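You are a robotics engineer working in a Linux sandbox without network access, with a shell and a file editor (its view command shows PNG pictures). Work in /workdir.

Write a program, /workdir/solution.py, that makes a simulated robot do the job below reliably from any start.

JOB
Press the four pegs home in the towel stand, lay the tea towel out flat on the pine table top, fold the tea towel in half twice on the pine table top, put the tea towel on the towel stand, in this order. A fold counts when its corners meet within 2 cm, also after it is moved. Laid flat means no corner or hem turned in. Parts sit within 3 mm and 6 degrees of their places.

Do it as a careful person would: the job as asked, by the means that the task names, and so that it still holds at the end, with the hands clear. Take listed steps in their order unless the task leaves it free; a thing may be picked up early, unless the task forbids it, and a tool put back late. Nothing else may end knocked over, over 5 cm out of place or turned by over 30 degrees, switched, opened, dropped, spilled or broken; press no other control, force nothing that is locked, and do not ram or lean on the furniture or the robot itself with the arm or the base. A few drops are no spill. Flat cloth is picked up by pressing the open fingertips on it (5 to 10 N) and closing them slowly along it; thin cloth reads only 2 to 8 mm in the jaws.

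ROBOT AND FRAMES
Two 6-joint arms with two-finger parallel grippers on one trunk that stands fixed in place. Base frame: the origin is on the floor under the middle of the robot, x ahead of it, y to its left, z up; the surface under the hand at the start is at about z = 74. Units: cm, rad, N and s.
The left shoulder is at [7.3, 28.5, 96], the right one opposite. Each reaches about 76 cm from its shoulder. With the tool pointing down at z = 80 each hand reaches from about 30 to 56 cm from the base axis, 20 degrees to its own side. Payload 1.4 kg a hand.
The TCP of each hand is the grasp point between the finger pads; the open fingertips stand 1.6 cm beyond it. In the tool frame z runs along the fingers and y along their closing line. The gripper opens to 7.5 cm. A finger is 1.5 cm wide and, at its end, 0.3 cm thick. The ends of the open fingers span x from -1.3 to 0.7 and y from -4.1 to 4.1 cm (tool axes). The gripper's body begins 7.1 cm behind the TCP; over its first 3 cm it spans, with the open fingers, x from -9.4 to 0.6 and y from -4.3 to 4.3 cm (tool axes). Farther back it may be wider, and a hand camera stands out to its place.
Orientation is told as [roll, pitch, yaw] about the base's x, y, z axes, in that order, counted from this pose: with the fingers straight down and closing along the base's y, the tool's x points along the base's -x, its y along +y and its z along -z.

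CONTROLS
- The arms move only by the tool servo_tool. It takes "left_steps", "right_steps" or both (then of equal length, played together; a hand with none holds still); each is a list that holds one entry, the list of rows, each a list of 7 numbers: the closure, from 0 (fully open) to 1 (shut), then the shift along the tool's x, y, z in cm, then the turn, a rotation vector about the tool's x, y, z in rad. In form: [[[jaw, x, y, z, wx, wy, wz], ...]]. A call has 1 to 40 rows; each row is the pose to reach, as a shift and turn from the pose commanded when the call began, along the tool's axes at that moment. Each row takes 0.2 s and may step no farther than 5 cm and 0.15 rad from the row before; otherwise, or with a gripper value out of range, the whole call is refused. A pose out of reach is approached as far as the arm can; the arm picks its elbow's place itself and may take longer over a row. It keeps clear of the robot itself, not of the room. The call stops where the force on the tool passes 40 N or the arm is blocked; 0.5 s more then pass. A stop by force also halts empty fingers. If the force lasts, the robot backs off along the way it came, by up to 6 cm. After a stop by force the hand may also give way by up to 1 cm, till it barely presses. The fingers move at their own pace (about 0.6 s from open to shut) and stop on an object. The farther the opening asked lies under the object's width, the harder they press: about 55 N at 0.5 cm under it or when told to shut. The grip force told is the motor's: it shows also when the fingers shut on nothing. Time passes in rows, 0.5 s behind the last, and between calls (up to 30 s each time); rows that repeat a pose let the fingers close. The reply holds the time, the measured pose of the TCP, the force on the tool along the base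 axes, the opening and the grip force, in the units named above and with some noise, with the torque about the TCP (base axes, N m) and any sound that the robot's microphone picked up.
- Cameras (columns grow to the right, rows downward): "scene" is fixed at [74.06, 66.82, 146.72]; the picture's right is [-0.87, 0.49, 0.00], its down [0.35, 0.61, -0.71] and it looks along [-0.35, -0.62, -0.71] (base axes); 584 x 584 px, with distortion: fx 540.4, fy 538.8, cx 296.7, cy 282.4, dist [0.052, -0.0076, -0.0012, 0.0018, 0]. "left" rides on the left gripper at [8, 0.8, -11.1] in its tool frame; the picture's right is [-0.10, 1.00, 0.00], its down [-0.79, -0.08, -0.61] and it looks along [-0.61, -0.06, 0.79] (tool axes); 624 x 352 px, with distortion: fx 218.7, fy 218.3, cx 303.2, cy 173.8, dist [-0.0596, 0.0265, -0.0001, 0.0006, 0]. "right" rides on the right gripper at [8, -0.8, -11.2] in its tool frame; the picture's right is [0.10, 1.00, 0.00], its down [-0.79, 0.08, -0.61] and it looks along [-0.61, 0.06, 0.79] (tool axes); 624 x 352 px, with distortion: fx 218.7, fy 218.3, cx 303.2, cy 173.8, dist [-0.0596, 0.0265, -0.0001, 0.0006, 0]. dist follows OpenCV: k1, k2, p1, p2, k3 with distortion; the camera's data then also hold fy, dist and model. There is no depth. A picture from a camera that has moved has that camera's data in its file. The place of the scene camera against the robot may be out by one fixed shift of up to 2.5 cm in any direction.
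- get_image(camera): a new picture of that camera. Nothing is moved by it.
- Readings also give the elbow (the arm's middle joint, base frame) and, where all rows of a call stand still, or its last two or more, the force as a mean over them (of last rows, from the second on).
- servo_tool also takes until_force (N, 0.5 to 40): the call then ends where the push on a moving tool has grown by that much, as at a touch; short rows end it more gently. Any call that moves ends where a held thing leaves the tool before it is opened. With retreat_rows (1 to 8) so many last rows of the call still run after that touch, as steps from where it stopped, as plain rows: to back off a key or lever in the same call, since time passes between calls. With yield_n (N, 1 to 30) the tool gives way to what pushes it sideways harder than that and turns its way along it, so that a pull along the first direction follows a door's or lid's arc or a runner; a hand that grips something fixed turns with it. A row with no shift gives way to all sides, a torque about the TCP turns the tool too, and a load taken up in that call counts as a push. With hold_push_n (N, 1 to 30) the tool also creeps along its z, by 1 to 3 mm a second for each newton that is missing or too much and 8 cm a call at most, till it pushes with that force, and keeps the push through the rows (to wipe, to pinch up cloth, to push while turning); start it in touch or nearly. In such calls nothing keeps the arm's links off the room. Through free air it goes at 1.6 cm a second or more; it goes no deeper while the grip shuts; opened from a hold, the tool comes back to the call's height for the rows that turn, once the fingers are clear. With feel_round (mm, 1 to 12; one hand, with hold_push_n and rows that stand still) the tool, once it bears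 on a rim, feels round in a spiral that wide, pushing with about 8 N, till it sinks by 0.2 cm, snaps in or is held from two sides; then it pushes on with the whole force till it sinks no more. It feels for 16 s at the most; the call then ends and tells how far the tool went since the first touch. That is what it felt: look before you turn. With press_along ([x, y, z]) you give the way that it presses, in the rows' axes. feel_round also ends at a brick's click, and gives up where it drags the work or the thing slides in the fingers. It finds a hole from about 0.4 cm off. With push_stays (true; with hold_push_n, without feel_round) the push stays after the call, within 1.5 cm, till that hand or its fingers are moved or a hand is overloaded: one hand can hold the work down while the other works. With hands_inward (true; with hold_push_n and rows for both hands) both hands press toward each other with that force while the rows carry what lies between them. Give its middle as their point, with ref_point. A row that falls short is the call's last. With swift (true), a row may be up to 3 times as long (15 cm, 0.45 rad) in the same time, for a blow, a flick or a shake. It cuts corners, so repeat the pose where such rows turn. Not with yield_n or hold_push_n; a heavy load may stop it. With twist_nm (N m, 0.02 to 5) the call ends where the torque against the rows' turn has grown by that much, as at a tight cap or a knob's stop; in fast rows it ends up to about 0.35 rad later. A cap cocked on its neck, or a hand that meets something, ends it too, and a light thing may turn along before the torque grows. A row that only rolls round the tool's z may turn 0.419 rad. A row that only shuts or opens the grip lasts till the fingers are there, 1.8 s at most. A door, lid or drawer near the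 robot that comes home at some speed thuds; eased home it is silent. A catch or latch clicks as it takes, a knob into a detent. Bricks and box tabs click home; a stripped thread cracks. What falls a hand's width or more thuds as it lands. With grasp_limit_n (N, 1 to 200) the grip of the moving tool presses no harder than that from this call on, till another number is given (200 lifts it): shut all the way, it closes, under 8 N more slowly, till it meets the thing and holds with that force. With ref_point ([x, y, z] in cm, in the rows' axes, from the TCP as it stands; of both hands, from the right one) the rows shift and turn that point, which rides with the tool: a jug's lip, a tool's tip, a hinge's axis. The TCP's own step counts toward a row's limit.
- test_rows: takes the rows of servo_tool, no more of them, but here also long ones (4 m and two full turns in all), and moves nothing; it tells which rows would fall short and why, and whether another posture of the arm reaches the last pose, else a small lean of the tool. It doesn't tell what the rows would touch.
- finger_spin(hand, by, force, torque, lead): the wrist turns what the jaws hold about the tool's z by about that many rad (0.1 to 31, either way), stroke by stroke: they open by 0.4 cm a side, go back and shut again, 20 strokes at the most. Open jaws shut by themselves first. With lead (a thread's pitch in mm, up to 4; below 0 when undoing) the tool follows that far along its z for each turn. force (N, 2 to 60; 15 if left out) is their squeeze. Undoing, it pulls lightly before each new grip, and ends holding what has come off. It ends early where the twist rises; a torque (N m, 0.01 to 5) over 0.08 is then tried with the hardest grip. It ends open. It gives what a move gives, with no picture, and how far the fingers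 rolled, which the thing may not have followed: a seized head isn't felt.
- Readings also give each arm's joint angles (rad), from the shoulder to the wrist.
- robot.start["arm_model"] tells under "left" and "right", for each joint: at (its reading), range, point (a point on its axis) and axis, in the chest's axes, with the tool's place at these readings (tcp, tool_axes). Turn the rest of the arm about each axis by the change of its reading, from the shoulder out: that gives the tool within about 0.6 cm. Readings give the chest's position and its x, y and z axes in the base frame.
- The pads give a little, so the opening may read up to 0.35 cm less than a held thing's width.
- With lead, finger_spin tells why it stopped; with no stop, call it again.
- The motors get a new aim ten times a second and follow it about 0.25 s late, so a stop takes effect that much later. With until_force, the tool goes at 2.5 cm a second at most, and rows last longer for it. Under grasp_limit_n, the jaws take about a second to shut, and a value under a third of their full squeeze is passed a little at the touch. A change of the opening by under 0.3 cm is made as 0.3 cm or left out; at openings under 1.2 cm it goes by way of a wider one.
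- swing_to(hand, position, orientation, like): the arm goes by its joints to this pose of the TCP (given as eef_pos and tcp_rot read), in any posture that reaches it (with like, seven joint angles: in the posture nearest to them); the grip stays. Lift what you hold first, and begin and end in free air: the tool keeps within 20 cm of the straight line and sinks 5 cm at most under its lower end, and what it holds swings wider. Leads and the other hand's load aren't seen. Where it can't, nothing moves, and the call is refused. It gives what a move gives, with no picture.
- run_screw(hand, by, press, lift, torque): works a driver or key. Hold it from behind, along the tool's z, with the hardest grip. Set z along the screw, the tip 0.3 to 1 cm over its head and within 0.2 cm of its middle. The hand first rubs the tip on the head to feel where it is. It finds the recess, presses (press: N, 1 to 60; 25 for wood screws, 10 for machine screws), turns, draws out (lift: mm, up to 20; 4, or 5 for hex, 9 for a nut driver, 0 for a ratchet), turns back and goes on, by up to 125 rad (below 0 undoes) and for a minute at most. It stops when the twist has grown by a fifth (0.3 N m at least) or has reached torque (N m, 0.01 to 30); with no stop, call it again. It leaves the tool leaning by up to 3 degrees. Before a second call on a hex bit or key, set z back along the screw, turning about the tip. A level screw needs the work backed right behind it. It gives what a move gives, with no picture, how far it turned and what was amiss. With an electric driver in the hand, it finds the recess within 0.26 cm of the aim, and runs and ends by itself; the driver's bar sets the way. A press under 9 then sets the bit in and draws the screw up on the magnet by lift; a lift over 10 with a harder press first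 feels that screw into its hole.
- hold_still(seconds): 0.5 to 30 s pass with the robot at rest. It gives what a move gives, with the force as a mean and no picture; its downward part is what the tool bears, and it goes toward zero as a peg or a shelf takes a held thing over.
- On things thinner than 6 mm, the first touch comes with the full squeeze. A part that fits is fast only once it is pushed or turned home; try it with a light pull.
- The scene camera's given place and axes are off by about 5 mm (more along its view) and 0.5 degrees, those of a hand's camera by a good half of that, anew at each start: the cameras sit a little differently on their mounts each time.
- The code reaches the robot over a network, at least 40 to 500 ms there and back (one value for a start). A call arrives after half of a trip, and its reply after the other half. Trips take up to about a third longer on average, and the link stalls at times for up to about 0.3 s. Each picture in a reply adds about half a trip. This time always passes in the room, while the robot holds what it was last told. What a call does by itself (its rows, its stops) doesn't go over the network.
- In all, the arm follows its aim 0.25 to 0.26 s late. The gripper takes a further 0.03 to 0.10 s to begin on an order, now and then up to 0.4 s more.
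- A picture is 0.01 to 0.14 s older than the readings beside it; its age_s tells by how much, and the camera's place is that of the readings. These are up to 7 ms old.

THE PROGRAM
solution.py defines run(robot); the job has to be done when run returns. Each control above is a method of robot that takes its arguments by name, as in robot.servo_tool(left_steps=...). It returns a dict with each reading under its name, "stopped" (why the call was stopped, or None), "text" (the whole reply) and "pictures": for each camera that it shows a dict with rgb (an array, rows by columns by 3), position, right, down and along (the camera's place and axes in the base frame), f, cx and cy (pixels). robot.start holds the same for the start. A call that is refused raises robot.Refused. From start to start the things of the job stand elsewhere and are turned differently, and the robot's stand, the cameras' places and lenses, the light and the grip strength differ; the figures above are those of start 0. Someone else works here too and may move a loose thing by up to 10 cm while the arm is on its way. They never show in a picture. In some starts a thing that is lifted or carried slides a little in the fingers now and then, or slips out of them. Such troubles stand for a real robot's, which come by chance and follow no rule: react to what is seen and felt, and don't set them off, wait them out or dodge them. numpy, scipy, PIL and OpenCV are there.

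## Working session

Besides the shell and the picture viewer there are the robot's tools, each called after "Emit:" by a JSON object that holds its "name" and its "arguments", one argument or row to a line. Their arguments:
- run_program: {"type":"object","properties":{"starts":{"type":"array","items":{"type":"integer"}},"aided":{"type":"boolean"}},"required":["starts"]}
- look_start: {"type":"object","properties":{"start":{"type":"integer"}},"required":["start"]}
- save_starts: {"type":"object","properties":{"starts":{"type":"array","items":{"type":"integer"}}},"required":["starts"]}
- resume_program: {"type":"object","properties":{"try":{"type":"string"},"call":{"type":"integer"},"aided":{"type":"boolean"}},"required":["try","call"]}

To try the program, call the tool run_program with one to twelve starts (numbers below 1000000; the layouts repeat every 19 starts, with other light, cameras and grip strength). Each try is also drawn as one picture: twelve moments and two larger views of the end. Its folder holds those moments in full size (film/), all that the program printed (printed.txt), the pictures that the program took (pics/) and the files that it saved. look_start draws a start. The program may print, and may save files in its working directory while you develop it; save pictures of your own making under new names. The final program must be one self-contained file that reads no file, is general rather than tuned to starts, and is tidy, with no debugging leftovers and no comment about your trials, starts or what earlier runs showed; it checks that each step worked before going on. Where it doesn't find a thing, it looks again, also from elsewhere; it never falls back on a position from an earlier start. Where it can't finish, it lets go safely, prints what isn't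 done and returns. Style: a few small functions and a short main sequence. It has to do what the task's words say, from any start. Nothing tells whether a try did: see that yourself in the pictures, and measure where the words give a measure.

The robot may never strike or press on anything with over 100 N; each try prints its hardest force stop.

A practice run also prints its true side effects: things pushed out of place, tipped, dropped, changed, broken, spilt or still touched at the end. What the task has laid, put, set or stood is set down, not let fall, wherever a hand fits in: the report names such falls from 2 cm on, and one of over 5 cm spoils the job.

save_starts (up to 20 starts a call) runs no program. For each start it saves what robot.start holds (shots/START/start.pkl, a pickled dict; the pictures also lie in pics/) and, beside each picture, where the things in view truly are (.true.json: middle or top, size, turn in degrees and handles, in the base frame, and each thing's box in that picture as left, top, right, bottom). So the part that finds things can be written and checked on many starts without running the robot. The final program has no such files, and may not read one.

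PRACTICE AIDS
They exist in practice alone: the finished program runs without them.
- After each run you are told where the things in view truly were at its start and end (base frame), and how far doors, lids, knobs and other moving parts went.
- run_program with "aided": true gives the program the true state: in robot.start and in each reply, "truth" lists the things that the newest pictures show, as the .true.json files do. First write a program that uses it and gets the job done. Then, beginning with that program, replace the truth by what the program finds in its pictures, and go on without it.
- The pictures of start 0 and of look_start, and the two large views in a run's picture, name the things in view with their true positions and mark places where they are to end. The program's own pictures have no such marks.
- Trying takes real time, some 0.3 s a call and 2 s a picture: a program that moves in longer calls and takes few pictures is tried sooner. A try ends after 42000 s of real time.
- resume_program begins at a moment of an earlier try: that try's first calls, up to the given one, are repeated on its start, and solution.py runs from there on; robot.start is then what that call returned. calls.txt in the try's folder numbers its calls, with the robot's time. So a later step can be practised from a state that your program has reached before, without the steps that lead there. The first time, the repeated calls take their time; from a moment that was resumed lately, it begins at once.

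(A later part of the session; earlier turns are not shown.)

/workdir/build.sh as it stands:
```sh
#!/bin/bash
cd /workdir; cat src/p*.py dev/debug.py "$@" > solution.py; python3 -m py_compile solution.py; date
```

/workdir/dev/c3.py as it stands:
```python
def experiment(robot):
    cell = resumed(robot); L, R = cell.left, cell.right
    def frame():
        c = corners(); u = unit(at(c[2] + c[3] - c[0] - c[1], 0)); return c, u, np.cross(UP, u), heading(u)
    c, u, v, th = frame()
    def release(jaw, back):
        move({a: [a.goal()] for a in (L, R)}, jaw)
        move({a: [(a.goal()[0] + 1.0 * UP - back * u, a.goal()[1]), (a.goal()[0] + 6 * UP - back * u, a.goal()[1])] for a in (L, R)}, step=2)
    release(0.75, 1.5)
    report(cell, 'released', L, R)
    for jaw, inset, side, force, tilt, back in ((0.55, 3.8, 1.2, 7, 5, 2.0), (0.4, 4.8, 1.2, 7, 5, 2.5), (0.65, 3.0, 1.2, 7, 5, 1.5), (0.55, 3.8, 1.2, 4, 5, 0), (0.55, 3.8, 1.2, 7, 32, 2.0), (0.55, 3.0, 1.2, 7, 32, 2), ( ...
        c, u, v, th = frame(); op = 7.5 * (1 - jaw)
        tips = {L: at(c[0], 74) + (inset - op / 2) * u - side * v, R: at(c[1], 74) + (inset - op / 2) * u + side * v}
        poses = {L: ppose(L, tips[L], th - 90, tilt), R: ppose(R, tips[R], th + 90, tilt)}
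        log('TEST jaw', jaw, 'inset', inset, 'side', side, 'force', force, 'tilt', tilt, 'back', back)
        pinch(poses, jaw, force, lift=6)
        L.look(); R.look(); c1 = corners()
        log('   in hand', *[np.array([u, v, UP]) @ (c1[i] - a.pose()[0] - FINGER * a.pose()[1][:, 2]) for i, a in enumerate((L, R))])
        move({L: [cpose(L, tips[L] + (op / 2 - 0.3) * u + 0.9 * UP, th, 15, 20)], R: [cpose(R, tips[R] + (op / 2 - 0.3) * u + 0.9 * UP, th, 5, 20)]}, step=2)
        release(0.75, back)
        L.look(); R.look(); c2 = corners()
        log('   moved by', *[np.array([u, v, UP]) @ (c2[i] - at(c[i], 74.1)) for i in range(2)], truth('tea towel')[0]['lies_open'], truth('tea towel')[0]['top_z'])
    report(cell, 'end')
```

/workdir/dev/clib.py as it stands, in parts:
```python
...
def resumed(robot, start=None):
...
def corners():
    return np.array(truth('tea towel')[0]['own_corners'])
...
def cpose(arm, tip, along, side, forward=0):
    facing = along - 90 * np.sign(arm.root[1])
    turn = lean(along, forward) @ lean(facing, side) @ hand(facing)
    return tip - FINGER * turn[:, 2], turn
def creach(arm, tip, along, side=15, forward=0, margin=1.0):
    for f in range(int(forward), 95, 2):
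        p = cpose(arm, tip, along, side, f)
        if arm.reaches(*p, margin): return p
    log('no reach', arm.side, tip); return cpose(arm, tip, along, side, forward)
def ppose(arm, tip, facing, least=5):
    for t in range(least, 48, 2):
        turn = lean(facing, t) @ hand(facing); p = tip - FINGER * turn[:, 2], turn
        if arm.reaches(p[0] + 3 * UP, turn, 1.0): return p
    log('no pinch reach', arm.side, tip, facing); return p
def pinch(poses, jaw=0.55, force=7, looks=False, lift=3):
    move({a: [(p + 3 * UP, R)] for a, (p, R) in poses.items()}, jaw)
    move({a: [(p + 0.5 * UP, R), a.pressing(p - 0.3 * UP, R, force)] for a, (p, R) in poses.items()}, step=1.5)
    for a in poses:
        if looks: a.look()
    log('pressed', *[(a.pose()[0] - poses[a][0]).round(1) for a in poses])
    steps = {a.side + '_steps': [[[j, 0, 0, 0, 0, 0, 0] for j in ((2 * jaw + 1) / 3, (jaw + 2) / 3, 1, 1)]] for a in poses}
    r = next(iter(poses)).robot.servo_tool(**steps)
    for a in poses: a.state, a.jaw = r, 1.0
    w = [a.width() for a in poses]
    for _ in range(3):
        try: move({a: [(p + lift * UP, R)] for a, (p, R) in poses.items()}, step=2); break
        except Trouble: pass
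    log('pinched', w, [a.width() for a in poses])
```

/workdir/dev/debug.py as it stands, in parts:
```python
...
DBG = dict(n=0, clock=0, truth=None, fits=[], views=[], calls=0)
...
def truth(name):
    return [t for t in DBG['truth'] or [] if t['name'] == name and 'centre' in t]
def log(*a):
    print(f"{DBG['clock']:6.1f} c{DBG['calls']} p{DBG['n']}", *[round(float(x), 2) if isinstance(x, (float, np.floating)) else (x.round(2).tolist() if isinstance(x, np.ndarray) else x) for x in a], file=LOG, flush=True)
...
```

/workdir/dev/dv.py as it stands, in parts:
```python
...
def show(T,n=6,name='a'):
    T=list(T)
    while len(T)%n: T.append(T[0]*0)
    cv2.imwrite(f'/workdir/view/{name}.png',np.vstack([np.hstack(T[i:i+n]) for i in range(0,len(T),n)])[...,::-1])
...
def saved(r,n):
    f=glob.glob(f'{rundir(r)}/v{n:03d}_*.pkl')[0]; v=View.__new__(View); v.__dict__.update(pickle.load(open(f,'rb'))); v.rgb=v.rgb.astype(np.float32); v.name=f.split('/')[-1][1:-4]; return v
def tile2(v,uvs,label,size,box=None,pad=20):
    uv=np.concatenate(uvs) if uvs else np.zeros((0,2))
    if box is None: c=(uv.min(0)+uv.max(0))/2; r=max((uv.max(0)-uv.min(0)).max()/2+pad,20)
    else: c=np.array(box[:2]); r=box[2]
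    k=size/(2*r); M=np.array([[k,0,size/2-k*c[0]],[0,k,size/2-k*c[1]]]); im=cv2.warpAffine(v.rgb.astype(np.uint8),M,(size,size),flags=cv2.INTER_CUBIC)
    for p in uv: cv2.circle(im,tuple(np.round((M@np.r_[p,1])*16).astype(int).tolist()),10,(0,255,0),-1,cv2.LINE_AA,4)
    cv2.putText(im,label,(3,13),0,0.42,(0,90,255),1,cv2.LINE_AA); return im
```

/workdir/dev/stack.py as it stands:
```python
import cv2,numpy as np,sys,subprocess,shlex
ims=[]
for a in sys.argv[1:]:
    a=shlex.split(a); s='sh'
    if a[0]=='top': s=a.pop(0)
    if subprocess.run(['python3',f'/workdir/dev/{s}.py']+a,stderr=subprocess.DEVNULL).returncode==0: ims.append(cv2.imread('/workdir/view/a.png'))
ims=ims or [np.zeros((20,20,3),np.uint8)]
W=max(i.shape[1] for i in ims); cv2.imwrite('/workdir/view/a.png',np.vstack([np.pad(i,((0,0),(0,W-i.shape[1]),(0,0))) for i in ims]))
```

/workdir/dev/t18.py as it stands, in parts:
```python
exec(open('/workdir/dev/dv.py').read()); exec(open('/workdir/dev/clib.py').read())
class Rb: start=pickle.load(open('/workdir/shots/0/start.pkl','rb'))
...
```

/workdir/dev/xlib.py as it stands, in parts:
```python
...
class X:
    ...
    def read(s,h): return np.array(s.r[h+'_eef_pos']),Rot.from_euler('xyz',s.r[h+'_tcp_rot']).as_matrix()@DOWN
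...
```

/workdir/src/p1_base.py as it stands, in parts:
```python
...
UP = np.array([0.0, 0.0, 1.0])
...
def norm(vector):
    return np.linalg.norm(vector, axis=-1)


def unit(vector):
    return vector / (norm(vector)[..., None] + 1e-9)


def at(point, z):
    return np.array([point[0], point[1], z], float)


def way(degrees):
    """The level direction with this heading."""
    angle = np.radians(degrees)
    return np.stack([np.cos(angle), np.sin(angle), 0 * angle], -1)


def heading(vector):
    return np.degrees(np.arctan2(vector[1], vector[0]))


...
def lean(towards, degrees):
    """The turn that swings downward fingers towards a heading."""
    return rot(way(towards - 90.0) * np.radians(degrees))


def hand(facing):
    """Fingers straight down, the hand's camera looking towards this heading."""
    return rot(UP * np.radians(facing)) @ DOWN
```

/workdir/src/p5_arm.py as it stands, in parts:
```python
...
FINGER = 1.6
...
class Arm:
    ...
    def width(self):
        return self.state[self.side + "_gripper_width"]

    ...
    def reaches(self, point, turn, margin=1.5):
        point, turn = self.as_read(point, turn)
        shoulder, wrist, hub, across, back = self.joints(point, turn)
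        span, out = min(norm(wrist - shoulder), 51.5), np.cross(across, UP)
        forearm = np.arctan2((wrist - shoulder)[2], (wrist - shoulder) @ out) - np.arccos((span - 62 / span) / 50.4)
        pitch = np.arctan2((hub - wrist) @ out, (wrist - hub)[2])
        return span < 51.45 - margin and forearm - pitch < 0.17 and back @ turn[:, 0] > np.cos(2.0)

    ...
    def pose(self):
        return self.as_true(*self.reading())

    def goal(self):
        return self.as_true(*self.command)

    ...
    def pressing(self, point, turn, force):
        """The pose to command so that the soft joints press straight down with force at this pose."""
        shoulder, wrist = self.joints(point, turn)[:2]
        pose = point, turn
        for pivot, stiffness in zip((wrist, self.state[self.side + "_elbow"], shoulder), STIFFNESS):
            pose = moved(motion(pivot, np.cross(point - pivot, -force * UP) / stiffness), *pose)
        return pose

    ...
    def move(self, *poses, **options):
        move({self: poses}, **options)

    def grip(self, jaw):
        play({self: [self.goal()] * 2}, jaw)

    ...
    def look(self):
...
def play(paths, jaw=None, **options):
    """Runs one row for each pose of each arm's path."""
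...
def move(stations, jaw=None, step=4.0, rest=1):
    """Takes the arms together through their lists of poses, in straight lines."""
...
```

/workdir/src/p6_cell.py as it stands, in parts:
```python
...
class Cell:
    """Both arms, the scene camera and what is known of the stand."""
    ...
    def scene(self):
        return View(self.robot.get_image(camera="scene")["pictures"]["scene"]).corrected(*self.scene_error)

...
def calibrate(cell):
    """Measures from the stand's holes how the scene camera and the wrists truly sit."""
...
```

```bash
cd /workdir && cut -c7-170 runs/024_start0/log.txt | sed 's/^ *c[0-9]* p[0-9]* //' | tail -n +2 | tr '\n' '|' | sed 's/TEST/\n/g; s/  */ /g'; python3 dev/stack.py "024 6,10,14,18,22,26,30,34,38 155 hand 9" "024 7,11,15,19,23,27,31,35,39 155 hand 9"
```

```text
 jaw 0.55 inset 3.8 side 1.2 force 7 tilt 5 back 2.0|pressed [-0.7, 0.8, 0.3] [-0.1, -0.8, 0.1]|pinched [0.0, 0.29] [0.0, 0.27]| in hand [-2.75, -0.96, -4.33] [0.02, -0.11, -0.2]| moved by [-1.07, -1.43, 0.5] [0.26, -0.25, 0.0] 1.0 75.6|
 jaw 0.4 inset 4.8 side 1.2 force 7 tilt 5 back 2.5|pressed [-0.6, 0.7, 0.4] [-0.1, -1.0, 0.1]|pinched [0.0, 0.28] [0.0, 0.28]| in hand [-3.83, -1.0, -3.91] [-0.56, 0.1, -0.9]| moved by [-1.66, -1.45, 0.8] [1.48, -0.86, 0.0] 0.95 76.5|
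 jaw 0.65 inset 3.0 side 1.2 force 7 tilt 5 back 1.5|pressed [-0.6, 0.7, 0.5] [-0.2, -1.0, 0.1]|pinched [0.0, 0.0] [0.0, 0.0]| in hand [-1.97, 0.12, -4.22] [-2.27, -0.73, -5.31]| moved by [-0.71, 0.0, 0.6] [-1.73, -0.75, 0.0] 0.98 75.5|
 jaw 0.55 inset 3.8 side 1.2 force 4 tilt 5 back 0|pressed [-0.5, 0.6, 0.6] [-0.1, -1.1, 0.1]|pinched [0.0, 0.2] [0.0, 0.2]| in hand [-2.44, -0.08, -4.23] [-0.85, 0.05, -1.32]| moved by [-0.9, -0.56, 0.5] [0.2, -0.64, 0.5] 0.96 76.2|no pinch reach right [50.56, -39.03, 74.0] 100.53|
 jaw 0.55 inset 3.8 side 1.2 force 7 tilt 32 back 2.0| !! right hand out of reach, approached as far as the arm can row 5 (row 5: joint 6 at its end (1 is at the shoulder); short by 0.4 cm and 0.07 rad)|Traceback (most recent call last):| "solution.py", line 708, in run|xperiment if 'experiment' in globals() else _run)(Spy(robot))|~~~~~~~~~~~~~~~~~~~~~~~~~~~~~~~~~~~~~~~~~~~~~~~~~^^^^^^^^^^^^| "solution.py", line 791, in experiment|nch(poses, jaw, force, lift=6)|~~~^^^^^^^^^^^^^^^^^^^^^^^^^^^| "solution.py", line 763, in pinch|ve({a: [(p + 3 * UP, R)] for a, (p, R) in poses.items()}, jaw)|~~^^^^^^^^^^^^^^^^^^^^^^^^^^^^^^^^^^^^^^^^^^^^^^^^^^^^^^^^^^^^| "solution.py", line 431, in move|ay({arm: path[1:] + path[-1:] * rest for arm, path in paths.items()}, jaw)|~~^^^^^^^^^^^^^^^^^^^^^^^^^^^^^^^^^^^^^^^^^^^^^^^^^^^^^^^^^^^^^^^^^^^^^^^^| "solution.py", line 416, in play|ise Trouble(stopped)|ath>.Trouble: right hand out of reach, approached as far as the arm can||
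```

View /workdir/view/a.png

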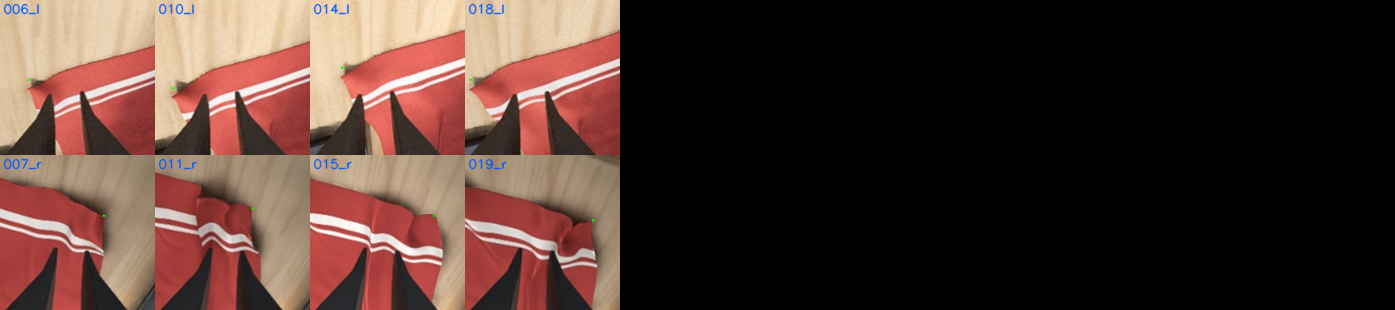

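```bash
cd /workdir && python3 - <<'E'
s=open('dev/clib.py').read()
s=s.replace("def ppose(arm, tip, facing, least=5):","def ppose(arm, tip, facing, least=5, bias=0):").replace("turn = lean(facing, t) @ hand(facing); p =","turn = lean(facing + 90, bias) @ lean(facing, t) @ hand(facing); p =")
s=s.replace("facing = along - 90 * np.sign(arm.root[1])","facing = along - 90")
s=s.replace("    log('pressed', *[(a.pose()[0] - poses[a][0]).round(1) for a in poses])","    log('pressed', *[(a.pose()[0] - poses[a][0]).round(1) for a in poses], 'roll', *[np.degrees(a.pose()[1][2, 1]).round(1) for a in poses])")
open('dev/clib.py','w').write(s)
s=open('dev/c3.py').read()
import re
s=re.sub(r"for jaw, inset, side, force, tilt, back in .*:","move({R: [ppose(R, at(R.goal()[0], 82), th, 0), ppose(R, at(R.goal()[0], 82), th - 90, 0)]})\n    for jaw, inset, side, force, tilt, back, bias in ((0.55, 3.8, 1.5, 7, 5, 2.0, 4), (0.55, 2.5, 1.5, 7, 5, 1.5, 5), (0.55, 3.8, 1.5, 7, 5, 2.0, 9), (0.55, 2.5, 1.5, 7, 5, 1.5, 10), (0.55, 3.8, 1.5, 7, 32, 2.0, 5), (0.55, 2.5, 1.5, 7, 32, 1.5, 5), (0.4, 3.2, 1.5, 7, 15, 2, 5), (0.4, 4.8, 1.5, 7, 15, 2.5, 4), (0.55, 3.0, 2.5, 11, 15, 2, 5)):",s)
s=s.replace("th - 90, tilt), R: ppose(R, tips[R], th + 90, tilt)}","th - 90, tilt, bias), R: ppose(R, tips[R], th - 90, tilt, bias)}").replace("'back', back)","'bias', bias)").replace("(op / 2 - 0.3)","(op / 2 - 0.6)").replace("th, 5, 20)","th, 0, 20)")
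open('dev/c3.py','w').write(s)
E
./build.sh dev/clib.py dev/c3.py
```

```text
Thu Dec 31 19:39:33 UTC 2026
```

Emit:
{"name": "resume_program", "arguments": {
  "try": "022_start0",
  "call": 196,
  "aided": true
}}

```text
start 0: the program ran to its end; ended at 467 s after 108 calls; force stops 0; side effects: none; picture: runs/025_start0/film.png
truly, at the start (base frame, cm): towel stand middle [47.8, 27.0, 74.8], turned -93.0 degrees; pine peg middle [35.9, -19.9, 77.4], turned -88.0 degrees; pine peg middle [36.2, -25.0, 77.4], turned -88.0 degrees; pine peg middle [36.4, -30.2, 77.4], turned -88.0 degrees; pine peg middle [36.6, -35.4, 77.4], turned -88.0 degrees; tea towel middle [58.4, -30.1, 75.2], its own corners [[44.1, -16.2, 74.1], [46.0, -40.5, 74.1], [71.2, -42.8, 74.1], [70.9, -19.5, 74.1]], 48% lying open; pine table top top [69.5, 40.0, 74.0], turned -90.0 degrees; towel stand top [47.8, 27.0, 75.7], turned -93.0 degrees; peg tray middle [36.3, -27.6, 74.6], turned -88.0 degrees
truly, at the end (base frame, cm): towel stand middle [47.9, 27.0, 74.8], turned -94.0 degrees; pine peg middle [59.3, 14.1, 77.5], turned -38.0 degrees; pine peg middle [34.9, 15.6, 77.5], turned -42.0 degrees; pine peg middle [60.8, 38.5, 77.5], turned 0.0 degrees; pine peg middle [36.4, 40.0, 77.5], turned 28.0 degrees; tea towel middle [57.5, -19.7, 74.4], its own corners [[42.5, -4.5, 74.1], [53.3, -34.1, 74.2], [78.6, -32.5, 74.1], [70.5, 0.5, 74.1]], 80% lying open; pine table top top [69.5, 40.0, 74.0], turned -90.0 degrees; towel stand top [47.9, 27.0, 75.7], turned -94.0 degrees; peg tray middle [36.3, -27.7, 74.6], turned -88.0 degrees
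real s 457
```

```bash
cd /workdir && cut -c7-170 runs/025_start0/log.txt | sed 's/^ *c[0-9]* p[0-9]* //' | tail -n +2 | tr '\n' '|' | sed 's/TEST/\n/g; s/  */ /g' | cut -c1-330; python3 dev/stack.py "025 6,10,14,18,22,26,30,34,38 155 hand 9" "025 7,11,15,19,23,27,31,35,39 155 hand 9"
```

```text
 jaw 0.55 inset 3.8 side 1.5 force 7 tilt 5 bias 4|pressed [-0.7, 0.7, 0.4] [-0.2, -1.2, 0.1] roll 3.2 3.3| !! servo_tool None stopped in row 5 (left hand): the held thing left the tool; the commanded pose is now the measured one|pinched [0.2, 0.0] [0.01, 0.0]| in hand [-2.34, 1.18, -5.42] [-1.59, -1.24, -5.56]| moved by [-0.78,
 jaw 0.55 inset 2.5 side 1.5 force 7 tilt 5 bias 5|pressed [-0.1, 0.1, 0.5] [-0.4, -0.1, -0.0] roll 5.0 4.2|pinched [0.14, 0.27] [0.14, 0.27]| in hand [-0.13, 0.94, -0.15] [-0.05, -0.75, -0.15]| moved by [-0.39, -0.94, 2.2] [-0.88, 0.18, 0.0] 1.0 76.3|
 jaw 0.55 inset 3.8 side 1.5 force 7 tilt 5 bias 9|pressed [-0.1, 0.1, 0.7] [-0.2, -0.1, 0.3] roll 9.1 8.5|pinched [0.24, 0.34] [0.24, 0.27]| in hand [-0.15, 1.65, -0.72] [-0.07, -1.53, -2.05]| moved by [0.21, 0.98, 0.0] [2.41, -0.2, 0.0] 0.95 75.8|
 jaw 0.55 inset 2.5 side 1.5 force 7 tilt 5 bias 10|pressed [-0.1, -0.0, 0.7] [-0.2, -0.1, 0.3] roll 9.9 9.6|pinched [0.63, 0.0] [0.2, 0.0]| in hand [-0.13, 1.56, -1.16] [-0.07, -1.06, -5.41]| moved by [0.36, 0.35, 0.4] [-0.14, 0.43, 0.0] 0.93 76.3|
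 jaw 0.55 inset 3.8 side 1.5 force 7 tilt 32 bias 5|pressed [0.1, -0.0, 0.7] [-0.0, 0.1, 0.6] roll 4.9 4.9|pinched [0.17, 0.0] [0.17, 0.0]| in hand [-0.64, 1.45, -2.83] [-1.37, -1.32, -5.3]| moved by [-1.68, 0.28, 0.0] [-0.07, 0.21, 0.0] 0.94 76.2|
 jaw 0.55 inset 2.5 side 1.5 force 7 tilt 32 bias 5|pressed [0.0, 0.1, 0.6] [-0.0, 0.0, 0.6] roll 4.3 4.8|pinched [0.13, 0.2] [0.13, 0.2]| in hand [-0.12, 1.01, -0.59] [0.62, -0.03, -3.34]| moved by [0.26, -0.25, 1.1] [1.43, 1.17, 0.7] 0.91 76.7|
 jaw 0.4 inset 3.2 side 1.5 force 7 tilt 15 bias 5|pressed [-0.1, 0.1, 0.6] [-0.1, -0.0, 0.5] roll 4.9 4.9|pinched [0.27, 0.2] [0.27, 0.2]| in hand [-0.32, 0.95, 1.02] [2.25, -0.81, -4.69]| moved by [1.43, 0.13, 1.6] [2.51, 0.8, 0.0] 0.82 77.2|
 jaw 0.4 inset 4.8 side 1.5 force 7 tilt 15 bias 4|pressed [-0.1, 0.1, 0.6] [-0.2, -0.0, 0.3] roll 4.0 3.7|pinched [0.36, 0.0] [0.22, 0.0]| in hand [-0.12, 1.35, -2.17] [-1.79, -1.27, -5.52]| moved by [-0.11, 0.62, 0.0] [0.54, 0.22, 0.0] 0.82 77.1|
 jaw 0.55 inset 3.0 side 2.5 force 11 tilt 15 bias 5|pressed [-0.2, 0.2, 0.5] [-0.3, -0.1, 0.3] roll 4.8 4.5|pinched [0.29, 0.0] [0.22, 0.0]| in hand [-0.03, 2.35, -0.76] [-1.59, -2.08, -5.48]| moved by [2.08, 0.42, 0.0] [-0.36, 0.35, 0.1] 0.8 77.1|end v40 [[42.5, -4.5, 74.1], [53.3, -34.1, 74.2], [78.6, -32.5, 74.1], [70.5, 0.5
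```

View /workdir/view/a.png

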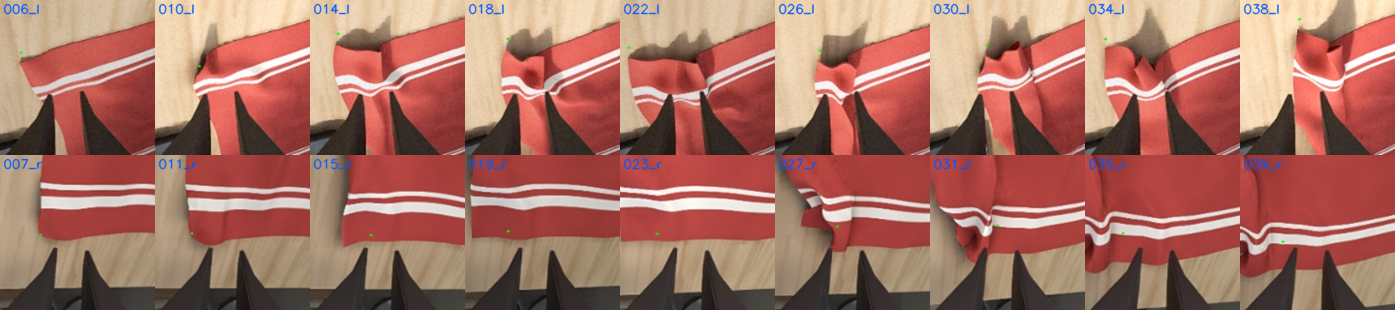

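```bash
cd /workdir
cat > dev/c4.py <<'E'
def experiment(robot):
    cell = resumed(robot); L, R = cell.left, cell.right
    def frame():
        c = corners(); u = unit(at(c[2] + c[3] - c[0] - c[1], 0)); return c, u, np.cross(UP, u), heading(u)
    c, u, v, th = frame()
    def release(jaw, back, rise=0.0):
        move({a: [a.goal()] for a in (L, R)}, jaw)
        move({a: [(a.goal()[0] - back * u + rise * UP, a.goal()[1]), (a.goal()[0] + 6 * UP - back * u, a.goal()[1])] for a in (L, R)}, step=2)
    release(0.75, 2)
    move({R: [ppose(R, at(R.goal()[0], 82), th, 0), ppose(R, at(R.goal()[0], 82), th - 90, 0)]})
    for jaw, inset, side, tilt, bias, fl in ((0.55, 2.4, 1.2, 5, 6, 42), (0.55, 2.4, 1.2, 30, 6, 42), (0.55, 1.8, 1.2, 5, 6, 42), (0.55, 3.0, 1.2, 5, 6, 42), (0.45, 2.4, 1.2, 5, 10, 42), (0.55, 2.4, 1.2, 5, 14, 42), (0.55, 1.3, 1.2, 5, 8, 42), (0.55, 2.4, 2.0, 15, 6, 30), (0.55, 2.4, 0.5, 15, 6, 30)):
        c, u, v, th = frame(); op = 7.5 * (1 - jaw)
        tips = {L: at(c[0], 74) + (inset - op / 2) * u - side * v, R: at(c[1], 74) + (inset - op / 2) * u + side * v}
        poses = {L: ppose(L, tips[L], th - 90, tilt, bias), R: ppose(R, tips[R], th - 90, tilt, bias)}
        log('TEST jaw', jaw, 'inset', inset, 'side', side, 'tilt', tilt, 'bias', bias)
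        pinch(poses, jaw, 7, lift=8)
        L.look(); R.look(); c1 = corners()
        log('   in hand', *[(np.array([u, v, UP]) @ (c1[i] - a.pose()[0] - FINGER * a.pose()[1][:, 2])).round(1) for i, a in enumerate((L, R))])
        try: move({a: [cpose(a, tips[a] + (op / 2 - 0.4) * u + h * UP, th, t, fl) for h in (3, 0.8)] for a, t in ((L, 12), (R, 0))}, step=2)
        except Trouble: pass
        release(0.8, 3)
        L.look(); R.look(); c2 = corners()
        log('   moved by', *[(np.array([u, v, UP]) @ (c2[i] - at(c[i], 74.1))).round(1) for i in range(2)], truth('tea towel')[0]['lies_open'], truth('tea towel')[0]['top_z'])
E
./build.sh dev/clib.py dev/c4.py
```

```text
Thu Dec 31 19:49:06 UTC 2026
```

Emit:
{"name": "resume_program", "arguments": {
  "try": "022_start0",
  "call": 196,
  "aided": true
}}

```text
start 0: the program ran to its end; ended at 420 s after 80 calls; force stops 0; side effects: ts tray is still touched; tea towel is still touched; picture: runs/026_start0/film.png
truly, at the start (base frame, cm): towel stand middle [47.8, 27.0, 74.8], turned -93.0 degrees; pine peg middle [35.9, -19.9, 77.4], turned -88.0 degrees; pine peg middle [36.2, -25.0, 77.4], turned -88.0 degrees; pine peg middle [36.4, -30.2, 77.4], turned -88.0 degrees; pine peg middle [36.6, -35.4, 77.4], turned -88.0 degrees; tea towel middle [58.4, -30.1, 75.2], its own corners [[44.1, -16.2, 74.1], [46.0, -40.5, 74.1], [71.2, -42.8, 74.1], [70.9, -19.5, 74.1]], 48% lying open; pine table top top [69.5, 40.0, 74.0], turned -90.0 degrees; towel stand top [47.8, 27.0, 75.7], turned -93.0 degrees; peg tray middle [36.3, -27.6, 74.6], turned -88.0 degrees
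truly, at the end (base frame, cm): towel stand middle [47.9, 27.0, 74.8], turned -94.0 degrees; pine peg middle [59.3, 14.1, 77.5], turned -38.0 degrees; pine peg middle [34.9, 15.6, 77.5], turned -42.0 degrees; pine peg middle [60.8, 38.5, 77.5], turned 0.0 degrees; pine peg middle [36.4, 40.0, 77.5], turned 28.0 degrees; tea towel middle [49.9, -19.1, 74.3], its own corners [[27.8, -10.7, 69.7], [39.6, -37.8, 74.1], [73.6, -28.3, 74.1], [61.8, 3.5, 74.1]], 97% lying open; pine table top top [69.5, 40.0, 74.0], turned -90.0 degrees; towel stand top [47.9, 27.0, 75.7], turned -94.0 degrees; peg tray middle [34.3, -26.9, 74.6], turned -99.0 degrees
<run_path>.Trouble: left hand out of reach, approached as far as the arm can
real s 275
```

```bash
cd /workdir && cut -c7-130 runs/026_start0/log.txt | sed 's/^ *c[0-9]* p[0-9]* //' | grep -v pressed | tr '\n' '|' | sed 's/TEST/\n/g; s/  */ /g' | cut -c1-330; python3 dev/stack.py "026 3,7,11,15,19,23,27,31,35 155 hand 9" "026 4,8,12,16,20,24,28,32,36 155 hand 9"
```

```text
 jaw 0.55 inset 2.4 side 1.2 tilt 5 bias 6|pinched [0.0, 0.04] [0.0, 0.01]| in hand [-2.0, -0.5, -6.6] [-2.3, -1.3, -7.2]| moved by [-2.3, -0.5, 0.4] [-4.4, -0.6, 0.0] 1.0 74.8|
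 jaw 0.55 inset 2.4 side 1.2 tilt 30 bias 6|pinched [0.0, 0.31] [0.0, 0.18]| in hand [-1.3, -0.3, -6.4] [-0.1, -0.1, -0.2]| moved by [-1.7, -0.7, 0.4] [-3.2, -0.7, 0.0] 1.0 75.0|
 jaw 0.55 inset 1.8 side 1.2 tilt 5 bias 6|pinched [0.0, 0.0] [0.0, 0.0]| in hand [-0.5, 0.4, -6.6] [0.5, -0.5, -7.1]| moved by [-3.5, -1.2, 0.4] [-0.6, -0.4, 0.0] 1.0 75.5|
 jaw 0.55 inset 3.0 side 1.2 tilt 5 bias 6| !! servo_tool None stopped in row 5 (left hand): the held thing left the tool; the commanded pose is now the meas|pinched [0.11, 0.36] [0.0, 0.18]| in hand [-2.1, 0.2, -7.3] [-0.1, 0.3, 0.2]| moved by [-3.2, -1.8, 0.2] [0.1, 1.1, 0.0] 0.97 76.7|
 jaw 0.45 inset 2.4 side 1.2 tilt 5 bias 10|pinched [0.0, 0.0] [0.0, 0.0]| in hand [-0.1, 1.5, -6.9] [1.2, -1.1, -7.7]| moved by [-2.3, 0.1, 0.6] [-1.0, -0.1, 0.0] 0.98 76.0|
 jaw 0.55 inset 2.4 side 1.2 tilt 5 bias 14|pinched [0.0, 0.0] [0.0, 0.0]| in hand [-0.5, 1.5, -7.0] [-0.4, -1.5, -7.7]| moved by [-2.7, 0.0, 0.3] [-1.1, -0.3, 0.0] 0.99 76.4|
 jaw 0.55 inset 1.3 side 1.2 tilt 5 bias 8|pinched [0.0, 0.15] [0.0, 0.15]| in hand [-0.5, 1.0, -11.5] [-0.9, 0.4, -1.1]| !! left hand out of reach, approached as far as the arm can row 1 (row 1: the arm would meet the robot's body; sh|Traceback (most recent call last):| "solution.py", line 708, in run|xperiment if 'experiment' 
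```

View /workdir/view/a.png

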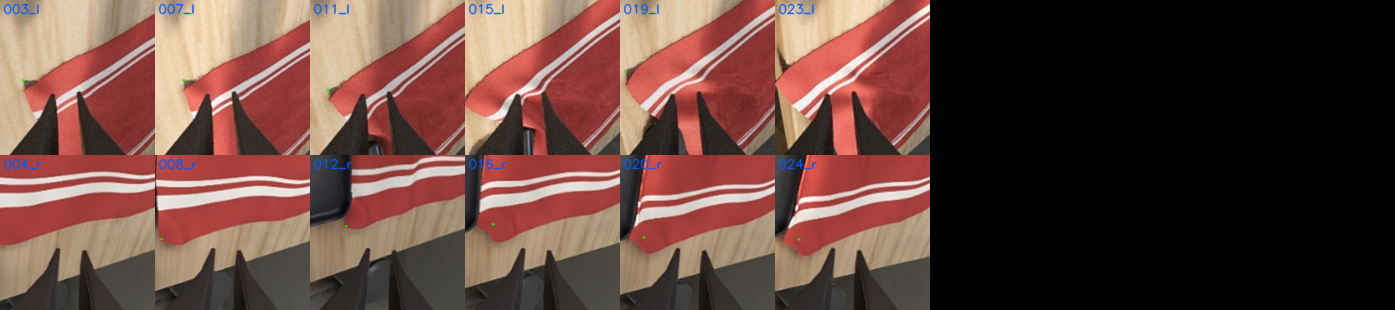

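```bash
cd /workdir && cat > dev/t19.py <<'E'
exec(open('/workdir/dev/dv.py').read())
T=[tile2(saved(r,n),[],f'{r} {n}',440,box) for r,n,box in (('020',3,(250,130,90)),('025',30,(315,115,50)),('025',12,(320,135,50)))]
show(T,3)
E
python3 dev/t19.py
```

```text
(no output)
```

View /workdir/view/a.png

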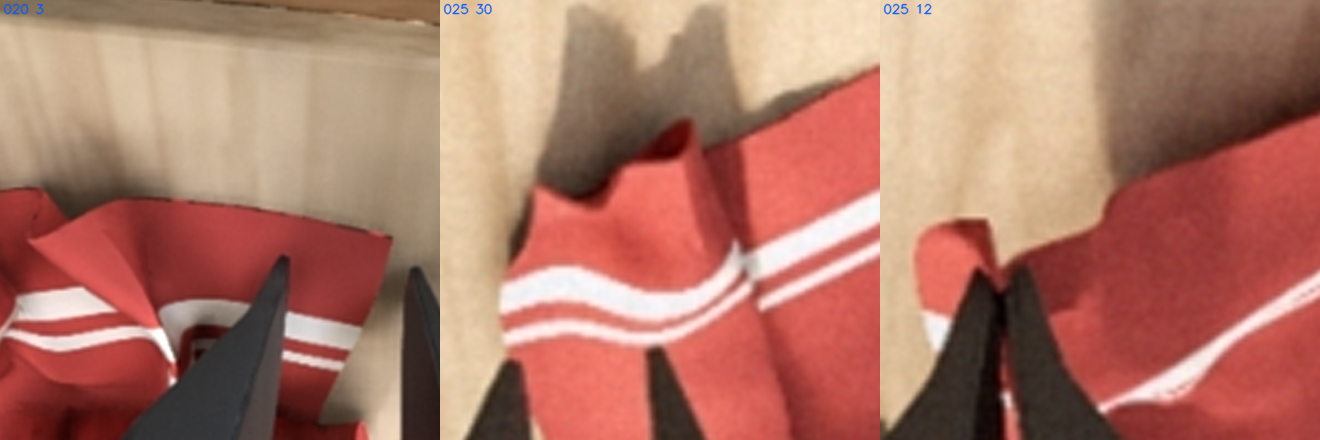

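```bash
cd /workdir && cat > dev/c5.py <<'E'
def close(arms, jaw, mode):
    robot = arms[0].robot; z = [0] * 6
    if mode == 'steps': rows, kw = [[j, *z] for j in np.linspace(jaw, 1, int(7.5 * (1 - jaw) / 1.1) + 1)[1:]] + [[1, *z]], {}
    if mode == 'fine': rows, kw = [[j, 0, 0, 0.01 * (i % 2), 0, 0, 0] for i, j in enumerate(np.linspace(jaw, 1, int(7.5 * (1 - jaw) / 0.32) + 1)[1:])] + [[1, *z]], {}
    if mode == 'slow': rows, kw = [[1, *z]] * 2, dict(grasp_limit_n=7)
    if mode == 'fast': rows, kw = [[1, *z]] * 2, {}
    r = robot.servo_tool(**{a.side + '_steps': [rows] for a in arms}, **kw)
    if mode == 'slow': r = robot.servo_tool(**{a.side + '_steps': [[[1, *z]] * 2] for a in arms}, grasp_limit_n=200)
    for a in arms: a.state, a.jaw = r, 1.0
def study(cell, cases):
    L, R = cell.left, cell.right
    c = corners(); u = unit(at(c[2] + c[3] - c[0] - c[1], 0)); v, th = np.cross(UP, u), heading(u)
    sites = [((at(c[0], 74) - s * v, th), (at(c[1], 74) + t * v, th)) for s, t in ((1.2, 1.2), (7, 7), (13, 0))]
    sites[2] = (sites[2][0], (at(c[1], 74) + 19 * u, th + 90))
    sites += [((at(c[0], 74) + s * u, th - 90), (at(c[1], 74) + t * u, th + 90)) for s, t in ((8, 7), (14, 13))]
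    for site, case in zip(sites, cases):
        poses = {}
        for arm, (p, inward) in zip((L, R), site):
            op, inset, bias, force, mode = case
            facing = inward - 90 if abs(inward - th) < 1 else th
            for t in range(0, 48, 2):
                turn = lean(inward, bias) @ lean(facing, t) @ hand(facing); tip = p + (inset - op / 2) * way(inward)
                poses[arm] = tip - FINGER * turn[:, 2], turn
                if arm.reaches(poses[arm][0] + 4 * UP, turn, 1.0): break
            log('  tilt', t)
        jaw = 1 - op / 7.5
        move({a: [(at(a.goal()[0], 82), a.goal()[1]), (p + 5 * UP, T), (p + 2 * UP, T)] for a, (p, T) in poses.items()}, jaw)
        move({a: [(p + 0.5 * UP, T), a.pressing(p - 0.3 * UP, T, force)] for a, (p, T) in poses.items()}, step=1.5)
        L.look(); R.look(); t0 = DBG['clock']
        close([L, R], jaw, mode); w = [L.width(), R.width()]; t1 = DBG['clock']
        for _ in range(3):
            try: move({a: [(p + 3.5 * UP, T)] for a, (p, T) in poses.items()}, step=2); break
            except Trouble: pass
        L.look(); R.look()
        log('CASE', case, w, [L.width(), R.width()], 'dt', t1 - t0)
        move({a: [(p + 1.5 * UP, T)] for a, (p, T) in poses.items()}); L.grip(0.6); R.grip(0.6)
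def experiment(robot):
    cell = resumed(robot); L, R = cell.left, cell.right
    move({R: [ppose(R, at(R.goal()[0], 82), 12, 0)]})
    cell.scene()
    study(cell, CASES)
E
grep -n "" runs/023_start0/calls.txt | sed -n 196,203p | tr '\n' ';'; echo "CASES=[(3.4,2.4,3,7,'slow'),(3.4,2.4,3,7,'fine'),(5.6,4.6,3,7,'steps'),(5.6,4.6,3,7,'slow'),(5.6,4.6,3,7,'fine')]" > dev/cases.py; ./build.sh dev/clib.py dev/c5.py dev/cases.py
```

```text
196:196 275.0 s servo_tool;197:197 275.2 s get_image;198:198 276.6 s servo_tool;199:199 278.4 s servo_tool;200:200 278.6 s get_image;201:201 278.9 s get_image;202:202 279.2 s get_image;203:203 280.8 s servo_tool;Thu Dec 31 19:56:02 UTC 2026
```

Emit:
{"name": "resume_program", "arguments": {
  "try": "023_start0",
  "call": 199,
  "aided": true
}}

```text
start 0: the program ran to its end; ended at 390 s after 61 calls; force stops 0; side effects: none; picture: runs/027_start0/film.png
truly, at the start (base frame, cm): towel stand middle [47.8, 27.0, 74.8], turned -93.0 degrees; pine peg middle [35.9, -19.9, 77.4], turned -88.0 degrees; pine peg middle [36.2, -25.0, 77.4], turned -88.0 degrees; pine peg middle [36.4, -30.2, 77.4], turned -88.0 degrees; pine peg middle [36.6, -35.4, 77.4], turned -88.0 degrees; tea towel middle [58.4, -30.1, 75.2], its own corners [[44.1, -16.2, 74.1], [46.0, -40.5, 74.1], [71.2, -42.8, 74.1], [70.9, -19.5, 74.1]], 48% lying open; pine table top top [69.5, 40.0, 74.0], turned -90.0 degrees; towel stand top [47.8, 27.0, 75.7], turned -93.0 degrees; peg tray middle [36.3, -27.6, 74.6], turned -88.0 degrees
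truly, at the end (base frame, cm): towel stand middle [47.9, 27.0, 74.8], turned -94.0 degrees; pine peg middle [59.3, 14.1, 77.5], turned -38.0 degrees; pine peg middle [34.9, 15.6, 77.5], turned -42.0 degrees; pine peg middle [60.8, 38.5, 77.5], turned 0.0 degrees; pine peg middle [36.4, 40.0, 77.5], turned 28.0 degrees; tea towel middle [61.1, -19.1, 74.2], its own corners [[39.3, -6.8, 74.9], [47.4, -38.3, 74.1], [82.5, -31.2, 74.1], [74.7, 1.9, 74.1]], 94% lying open; pine table top top [69.5, 40.0, 74.0], turned -90.0 degrees; towel stand top [47.9, 27.0, 75.7], turned -94.0 degrees; peg tray middle [36.3, -27.7, 74.6], turned -88.0 degrees
real s 239
```

```bash
cd /workdir && cut -c7-130 runs/027_start0/log.txt | sed 's/^ *c[0-9]* p[0-9]* //' | tr '\n' '|' | sed 's/dt [0-9.]*/&\n/g; s/  */ /g' | cut -c1-330; python3 dev/stack.py "027 2,4,6,8,10,12,14,16,18,20 140 hand 10" "027 3,5,7,9,11,13,15,17,19,21 140 hand 10"
```

```text
 tilt 10| tilt 0|CASE (3.4, 2.4, 3, 7, 'slow') [0.67, 0.18] [0.13, 0.18] dt 5.3
| tilt 22| tilt 0|CASE (3.4, 2.4, 3, 7, 'fine') [0.0, 0.17] [0.0, 0.15] dt 13.7
| tilt 36| tilt 32|CASE (5.6, 4.6, 3, 7, 'steps') [0.31, 0.0] [0.27, 0.0] dt 12.6
| tilt 24| tilt 6| !! servo_tool None stopped in row 5 (left hand): the held thing left the tool; the commanded pose is now the meas|CASE (5.6, 4.6, 3, 7, 'slow') [0.0, 0.25] [0.0, 0.25] dt 6.4
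| tilt 38| tilt 18|CASE (5.6, 4.6, 3, 7, 'fine') [0.21, 0.22] [0.21, 0.22] dt 11.4
|
```

View /workdir/view/a.png

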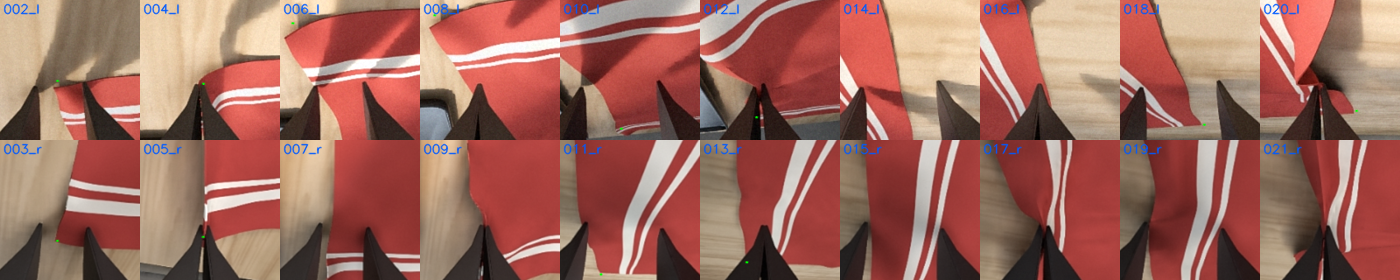

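```bash
cd /workdir && cat > dev/c6.py <<'E'
import json
OUT = open('data.jsonl', 'w')
def rec(**k):
    print(json.dumps({a: (np.round(b, 2).tolist() if isinstance(b, (np.ndarray, float)) else b) for a, b in k.items()} | dict(n=DBG['n'])), file=OUT, flush=True)
def tipof(a): p, T = a.pose(); return p + FINGER * T[:, 2]
def sure(stations, *a, **k):
    for _ in range(3):
        try: return move(stations, *a, **k)
        except Trouble as e:
            if 'left the tool' not in str(e): raise
def close(arms, mode):
    robot = arms[0].robot; z = [0] * 6; kw = {}
    n = dict(steps=4, fast=1, slow=1)[mode]
    if mode == 'slow': kw = dict(grasp_limit_n=7)
    r = robot.servo_tool(**{a.side + '_steps': [[[j, *z] for j in np.linspace(a.jaw, 1, n + 1)[1:]] + [[1, *z]]] for a in arms}, **kw)
    if mode == 'slow': r = robot.servo_tool(**{a.side + '_steps': [[[1, *z]] * 2] for a in arms}, grasp_limit_n=200)
    for a in arms: a.state, a.jaw = r, 1.0
def pinch_try(cell, arms, rng, first):
    L, R = cell.left, cell.right; c = corners(); u = unit(at(c[2] + c[3] - c[0] - c[1], 0)); v, th = np.cross(UP, u), heading(u)
    mode = str(rng.choice(['steps', 'slow', 'fast'])); poses, cases = {}, {}
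    for a in arms:
        s = 1 if a is L else -1; p = at(c[0 if a is L else 1], 74)
        case = dict(inset=float(rng.choice([2.4, 3.4, 4.5])), gap=float(rng.choice([1.0, 1.0, -0.6])), bias=float(rng.choice([-2, 2, 6])), force=float(rng.choice([5, 9, 14])), least=int(rng.choice([0, 0, 24])), diag=int(rng.choice([0, 0, 40])), mode=mode)
        if first: case.update(inset=2.8, gap=1.0, diag=0, least=0, bias=3.0)
        if case['gap'] < 0: case['inset'] += 1.0
        op = case['inset'] + case['gap']; inward = th - s * case['diag'] + (10 if first and a is L else 0)
        tip = p + (case['inset'] - op / 2) * way(inward) - (0 if case['diag'] else 1.2 * s * v)
        for t in range(case['least'], 44, 2):
            turn = lean(inward, case['bias']) @ lean(inward - 90, t) @ hand(inward - 90); poses[a] = tip - FINGER * turn[:, 2], turn
            if a.reaches(poses[a][0] + 4 * UP, turn, 1.0): break
        else:
            return pinch_try(cell, arms, rng, first)
        cases[a] = dict(case, tilt=t, op=op, first=int(first), arm=a.side, z0=c[0 if a is L else 1][2] - 74)
    for a in arms: a.jaw = 1 - cases[a]['op'] / 7.5
    move({a: [(at(a.goal()[0], max(a.goal()[0][2], 82)), a.goal()[1]), (p + 5 * UP, T), (p + 2 * UP, T)] for a, (p, T) in poses.items()})
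    move({a: [(p + 0.5 * UP, T), a.pressing(p - 0.3 * UP, T, cases[a]['force'])] for a, (p, T) in poses.items()}, step=1.5)
    for a in arms: a.look(); cases[a].update(pic=DBG['n'], land=a.pose()[0] - poses[a][0], roll=float(np.degrees(a.pose()[1][2, 1])))
    close(arms, mode); w = {a: a.width() for a in arms}
    sure({a: [(p + 4.5 * UP, T)] for a, (p, T) in poses.items()}, step=2)
    for a in arms:
        a.look(); rec(kind='pinch', **cases[a], w0=w[a], w=a.width(), hand=np.array([u, v, UP]) @ (corners()[0 if a is L else 1] - tipof(a)))
def experiment(robot):
    cell = Cell(robot); L, R = cell.left, cell.right
    calibrate(cell); rng = np.random.default_rng(int(cell.stand[1] * 1000))
    th = 12; o = np.array([46.0, -21, 74]); u, v = way(th), way(th + 90)
    def both(d, h, f=0, half=15.8):
        k = min(h / 20, 1)
        return {L: creach(L, o + d * u + half * v + h * UP, th, 12 + 23 * k, f), R: creach(R, o + d * u - half * v + h * UP, th, 0, f)}
    def go(*ps, **k): move({a: [p[a] for p in ps] for a in (L, R)}, **k)
    move({L: [ppose(L, np.array([40, -8, 88.]), -70)], R: [ppose(R, np.array([46, -38, 90.]), -80)]}, 0.5)
    for cycle in range(CYCLES):
        cell.scene(); todo = [L, R]
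        for attempt in range(6):
            pinch_try(cell, todo, rng, cycle == 0); todo = [a for a in (L, R) if a.width() < 0.06]
            if not todo: break
        else: return
        try:
            go(both(3, 20, 20, 14), both(0, 44, 58), both(-8, 45, 58), step=2.5, rest=6)
            h5 = float(rng.choice([33, 36, 39]))
            rows = [both(*p) for p in [(4, 44, 68), (17, 43, 80), (30, 41, 90), (30, 41, 90), (30, h5, 85), (28, h5 - 9, 72), (25, 22, 62)]]
            play({a: [r[a] for r in rows] for a in (L, R)}, swift=True)
            cell.scene(); far = (corners()[[3, 2]] - o) @ u
            fl, hr, back, jaw = float(rng.choice([10, 25, 40])), float(rng.choice([1.2, 1.8])), float(rng.choice([1.5, 3.0])), float(rng.choice([0.8, 0.6]))
            go(both(14, 19, 45), both(7, 12, 35), both(2.5, 6, fl), both(0, hr, fl), step=3)
        except Trouble as e:
            rec(kind='trouble', text=str(e), w=[L.width(), R.width()]); return
        tips = np.array([tipof(L), tipof(R)]); w = [L.width(), R.width()]
        move({a: [a.goal()] for a in (L, R)}, jaw)
        move({a: [(a.goal()[0] - back * u + 0.3 * UP, a.goal()[1]), (a.goal()[0] + 7 * UP - back * u, a.goal()[1])] for a in (L, R)}, step=2)
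        L.look(); R.look(); cell.scene(); c = corners(); T = truth('tea towel')[0]
        rec(kind='lay', h5=h5, far=far, fl=fl, hr=hr, back=back, jaw=jaw, w=w, open=T['lies_open'], top=T['top_z'], length=norm(c[[3, 2]] - c[:2]), tipz=tips[:, 2] - 74, cz=c[:, 2] - 74, flop=(c[:2] - tips) @ u, width=norm(c[[0, 3]] - c[[1, 2]]))
CYCLES = 9
E
./build.sh dev/clib.py dev/c6.py
```

```text
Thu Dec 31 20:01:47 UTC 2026
```

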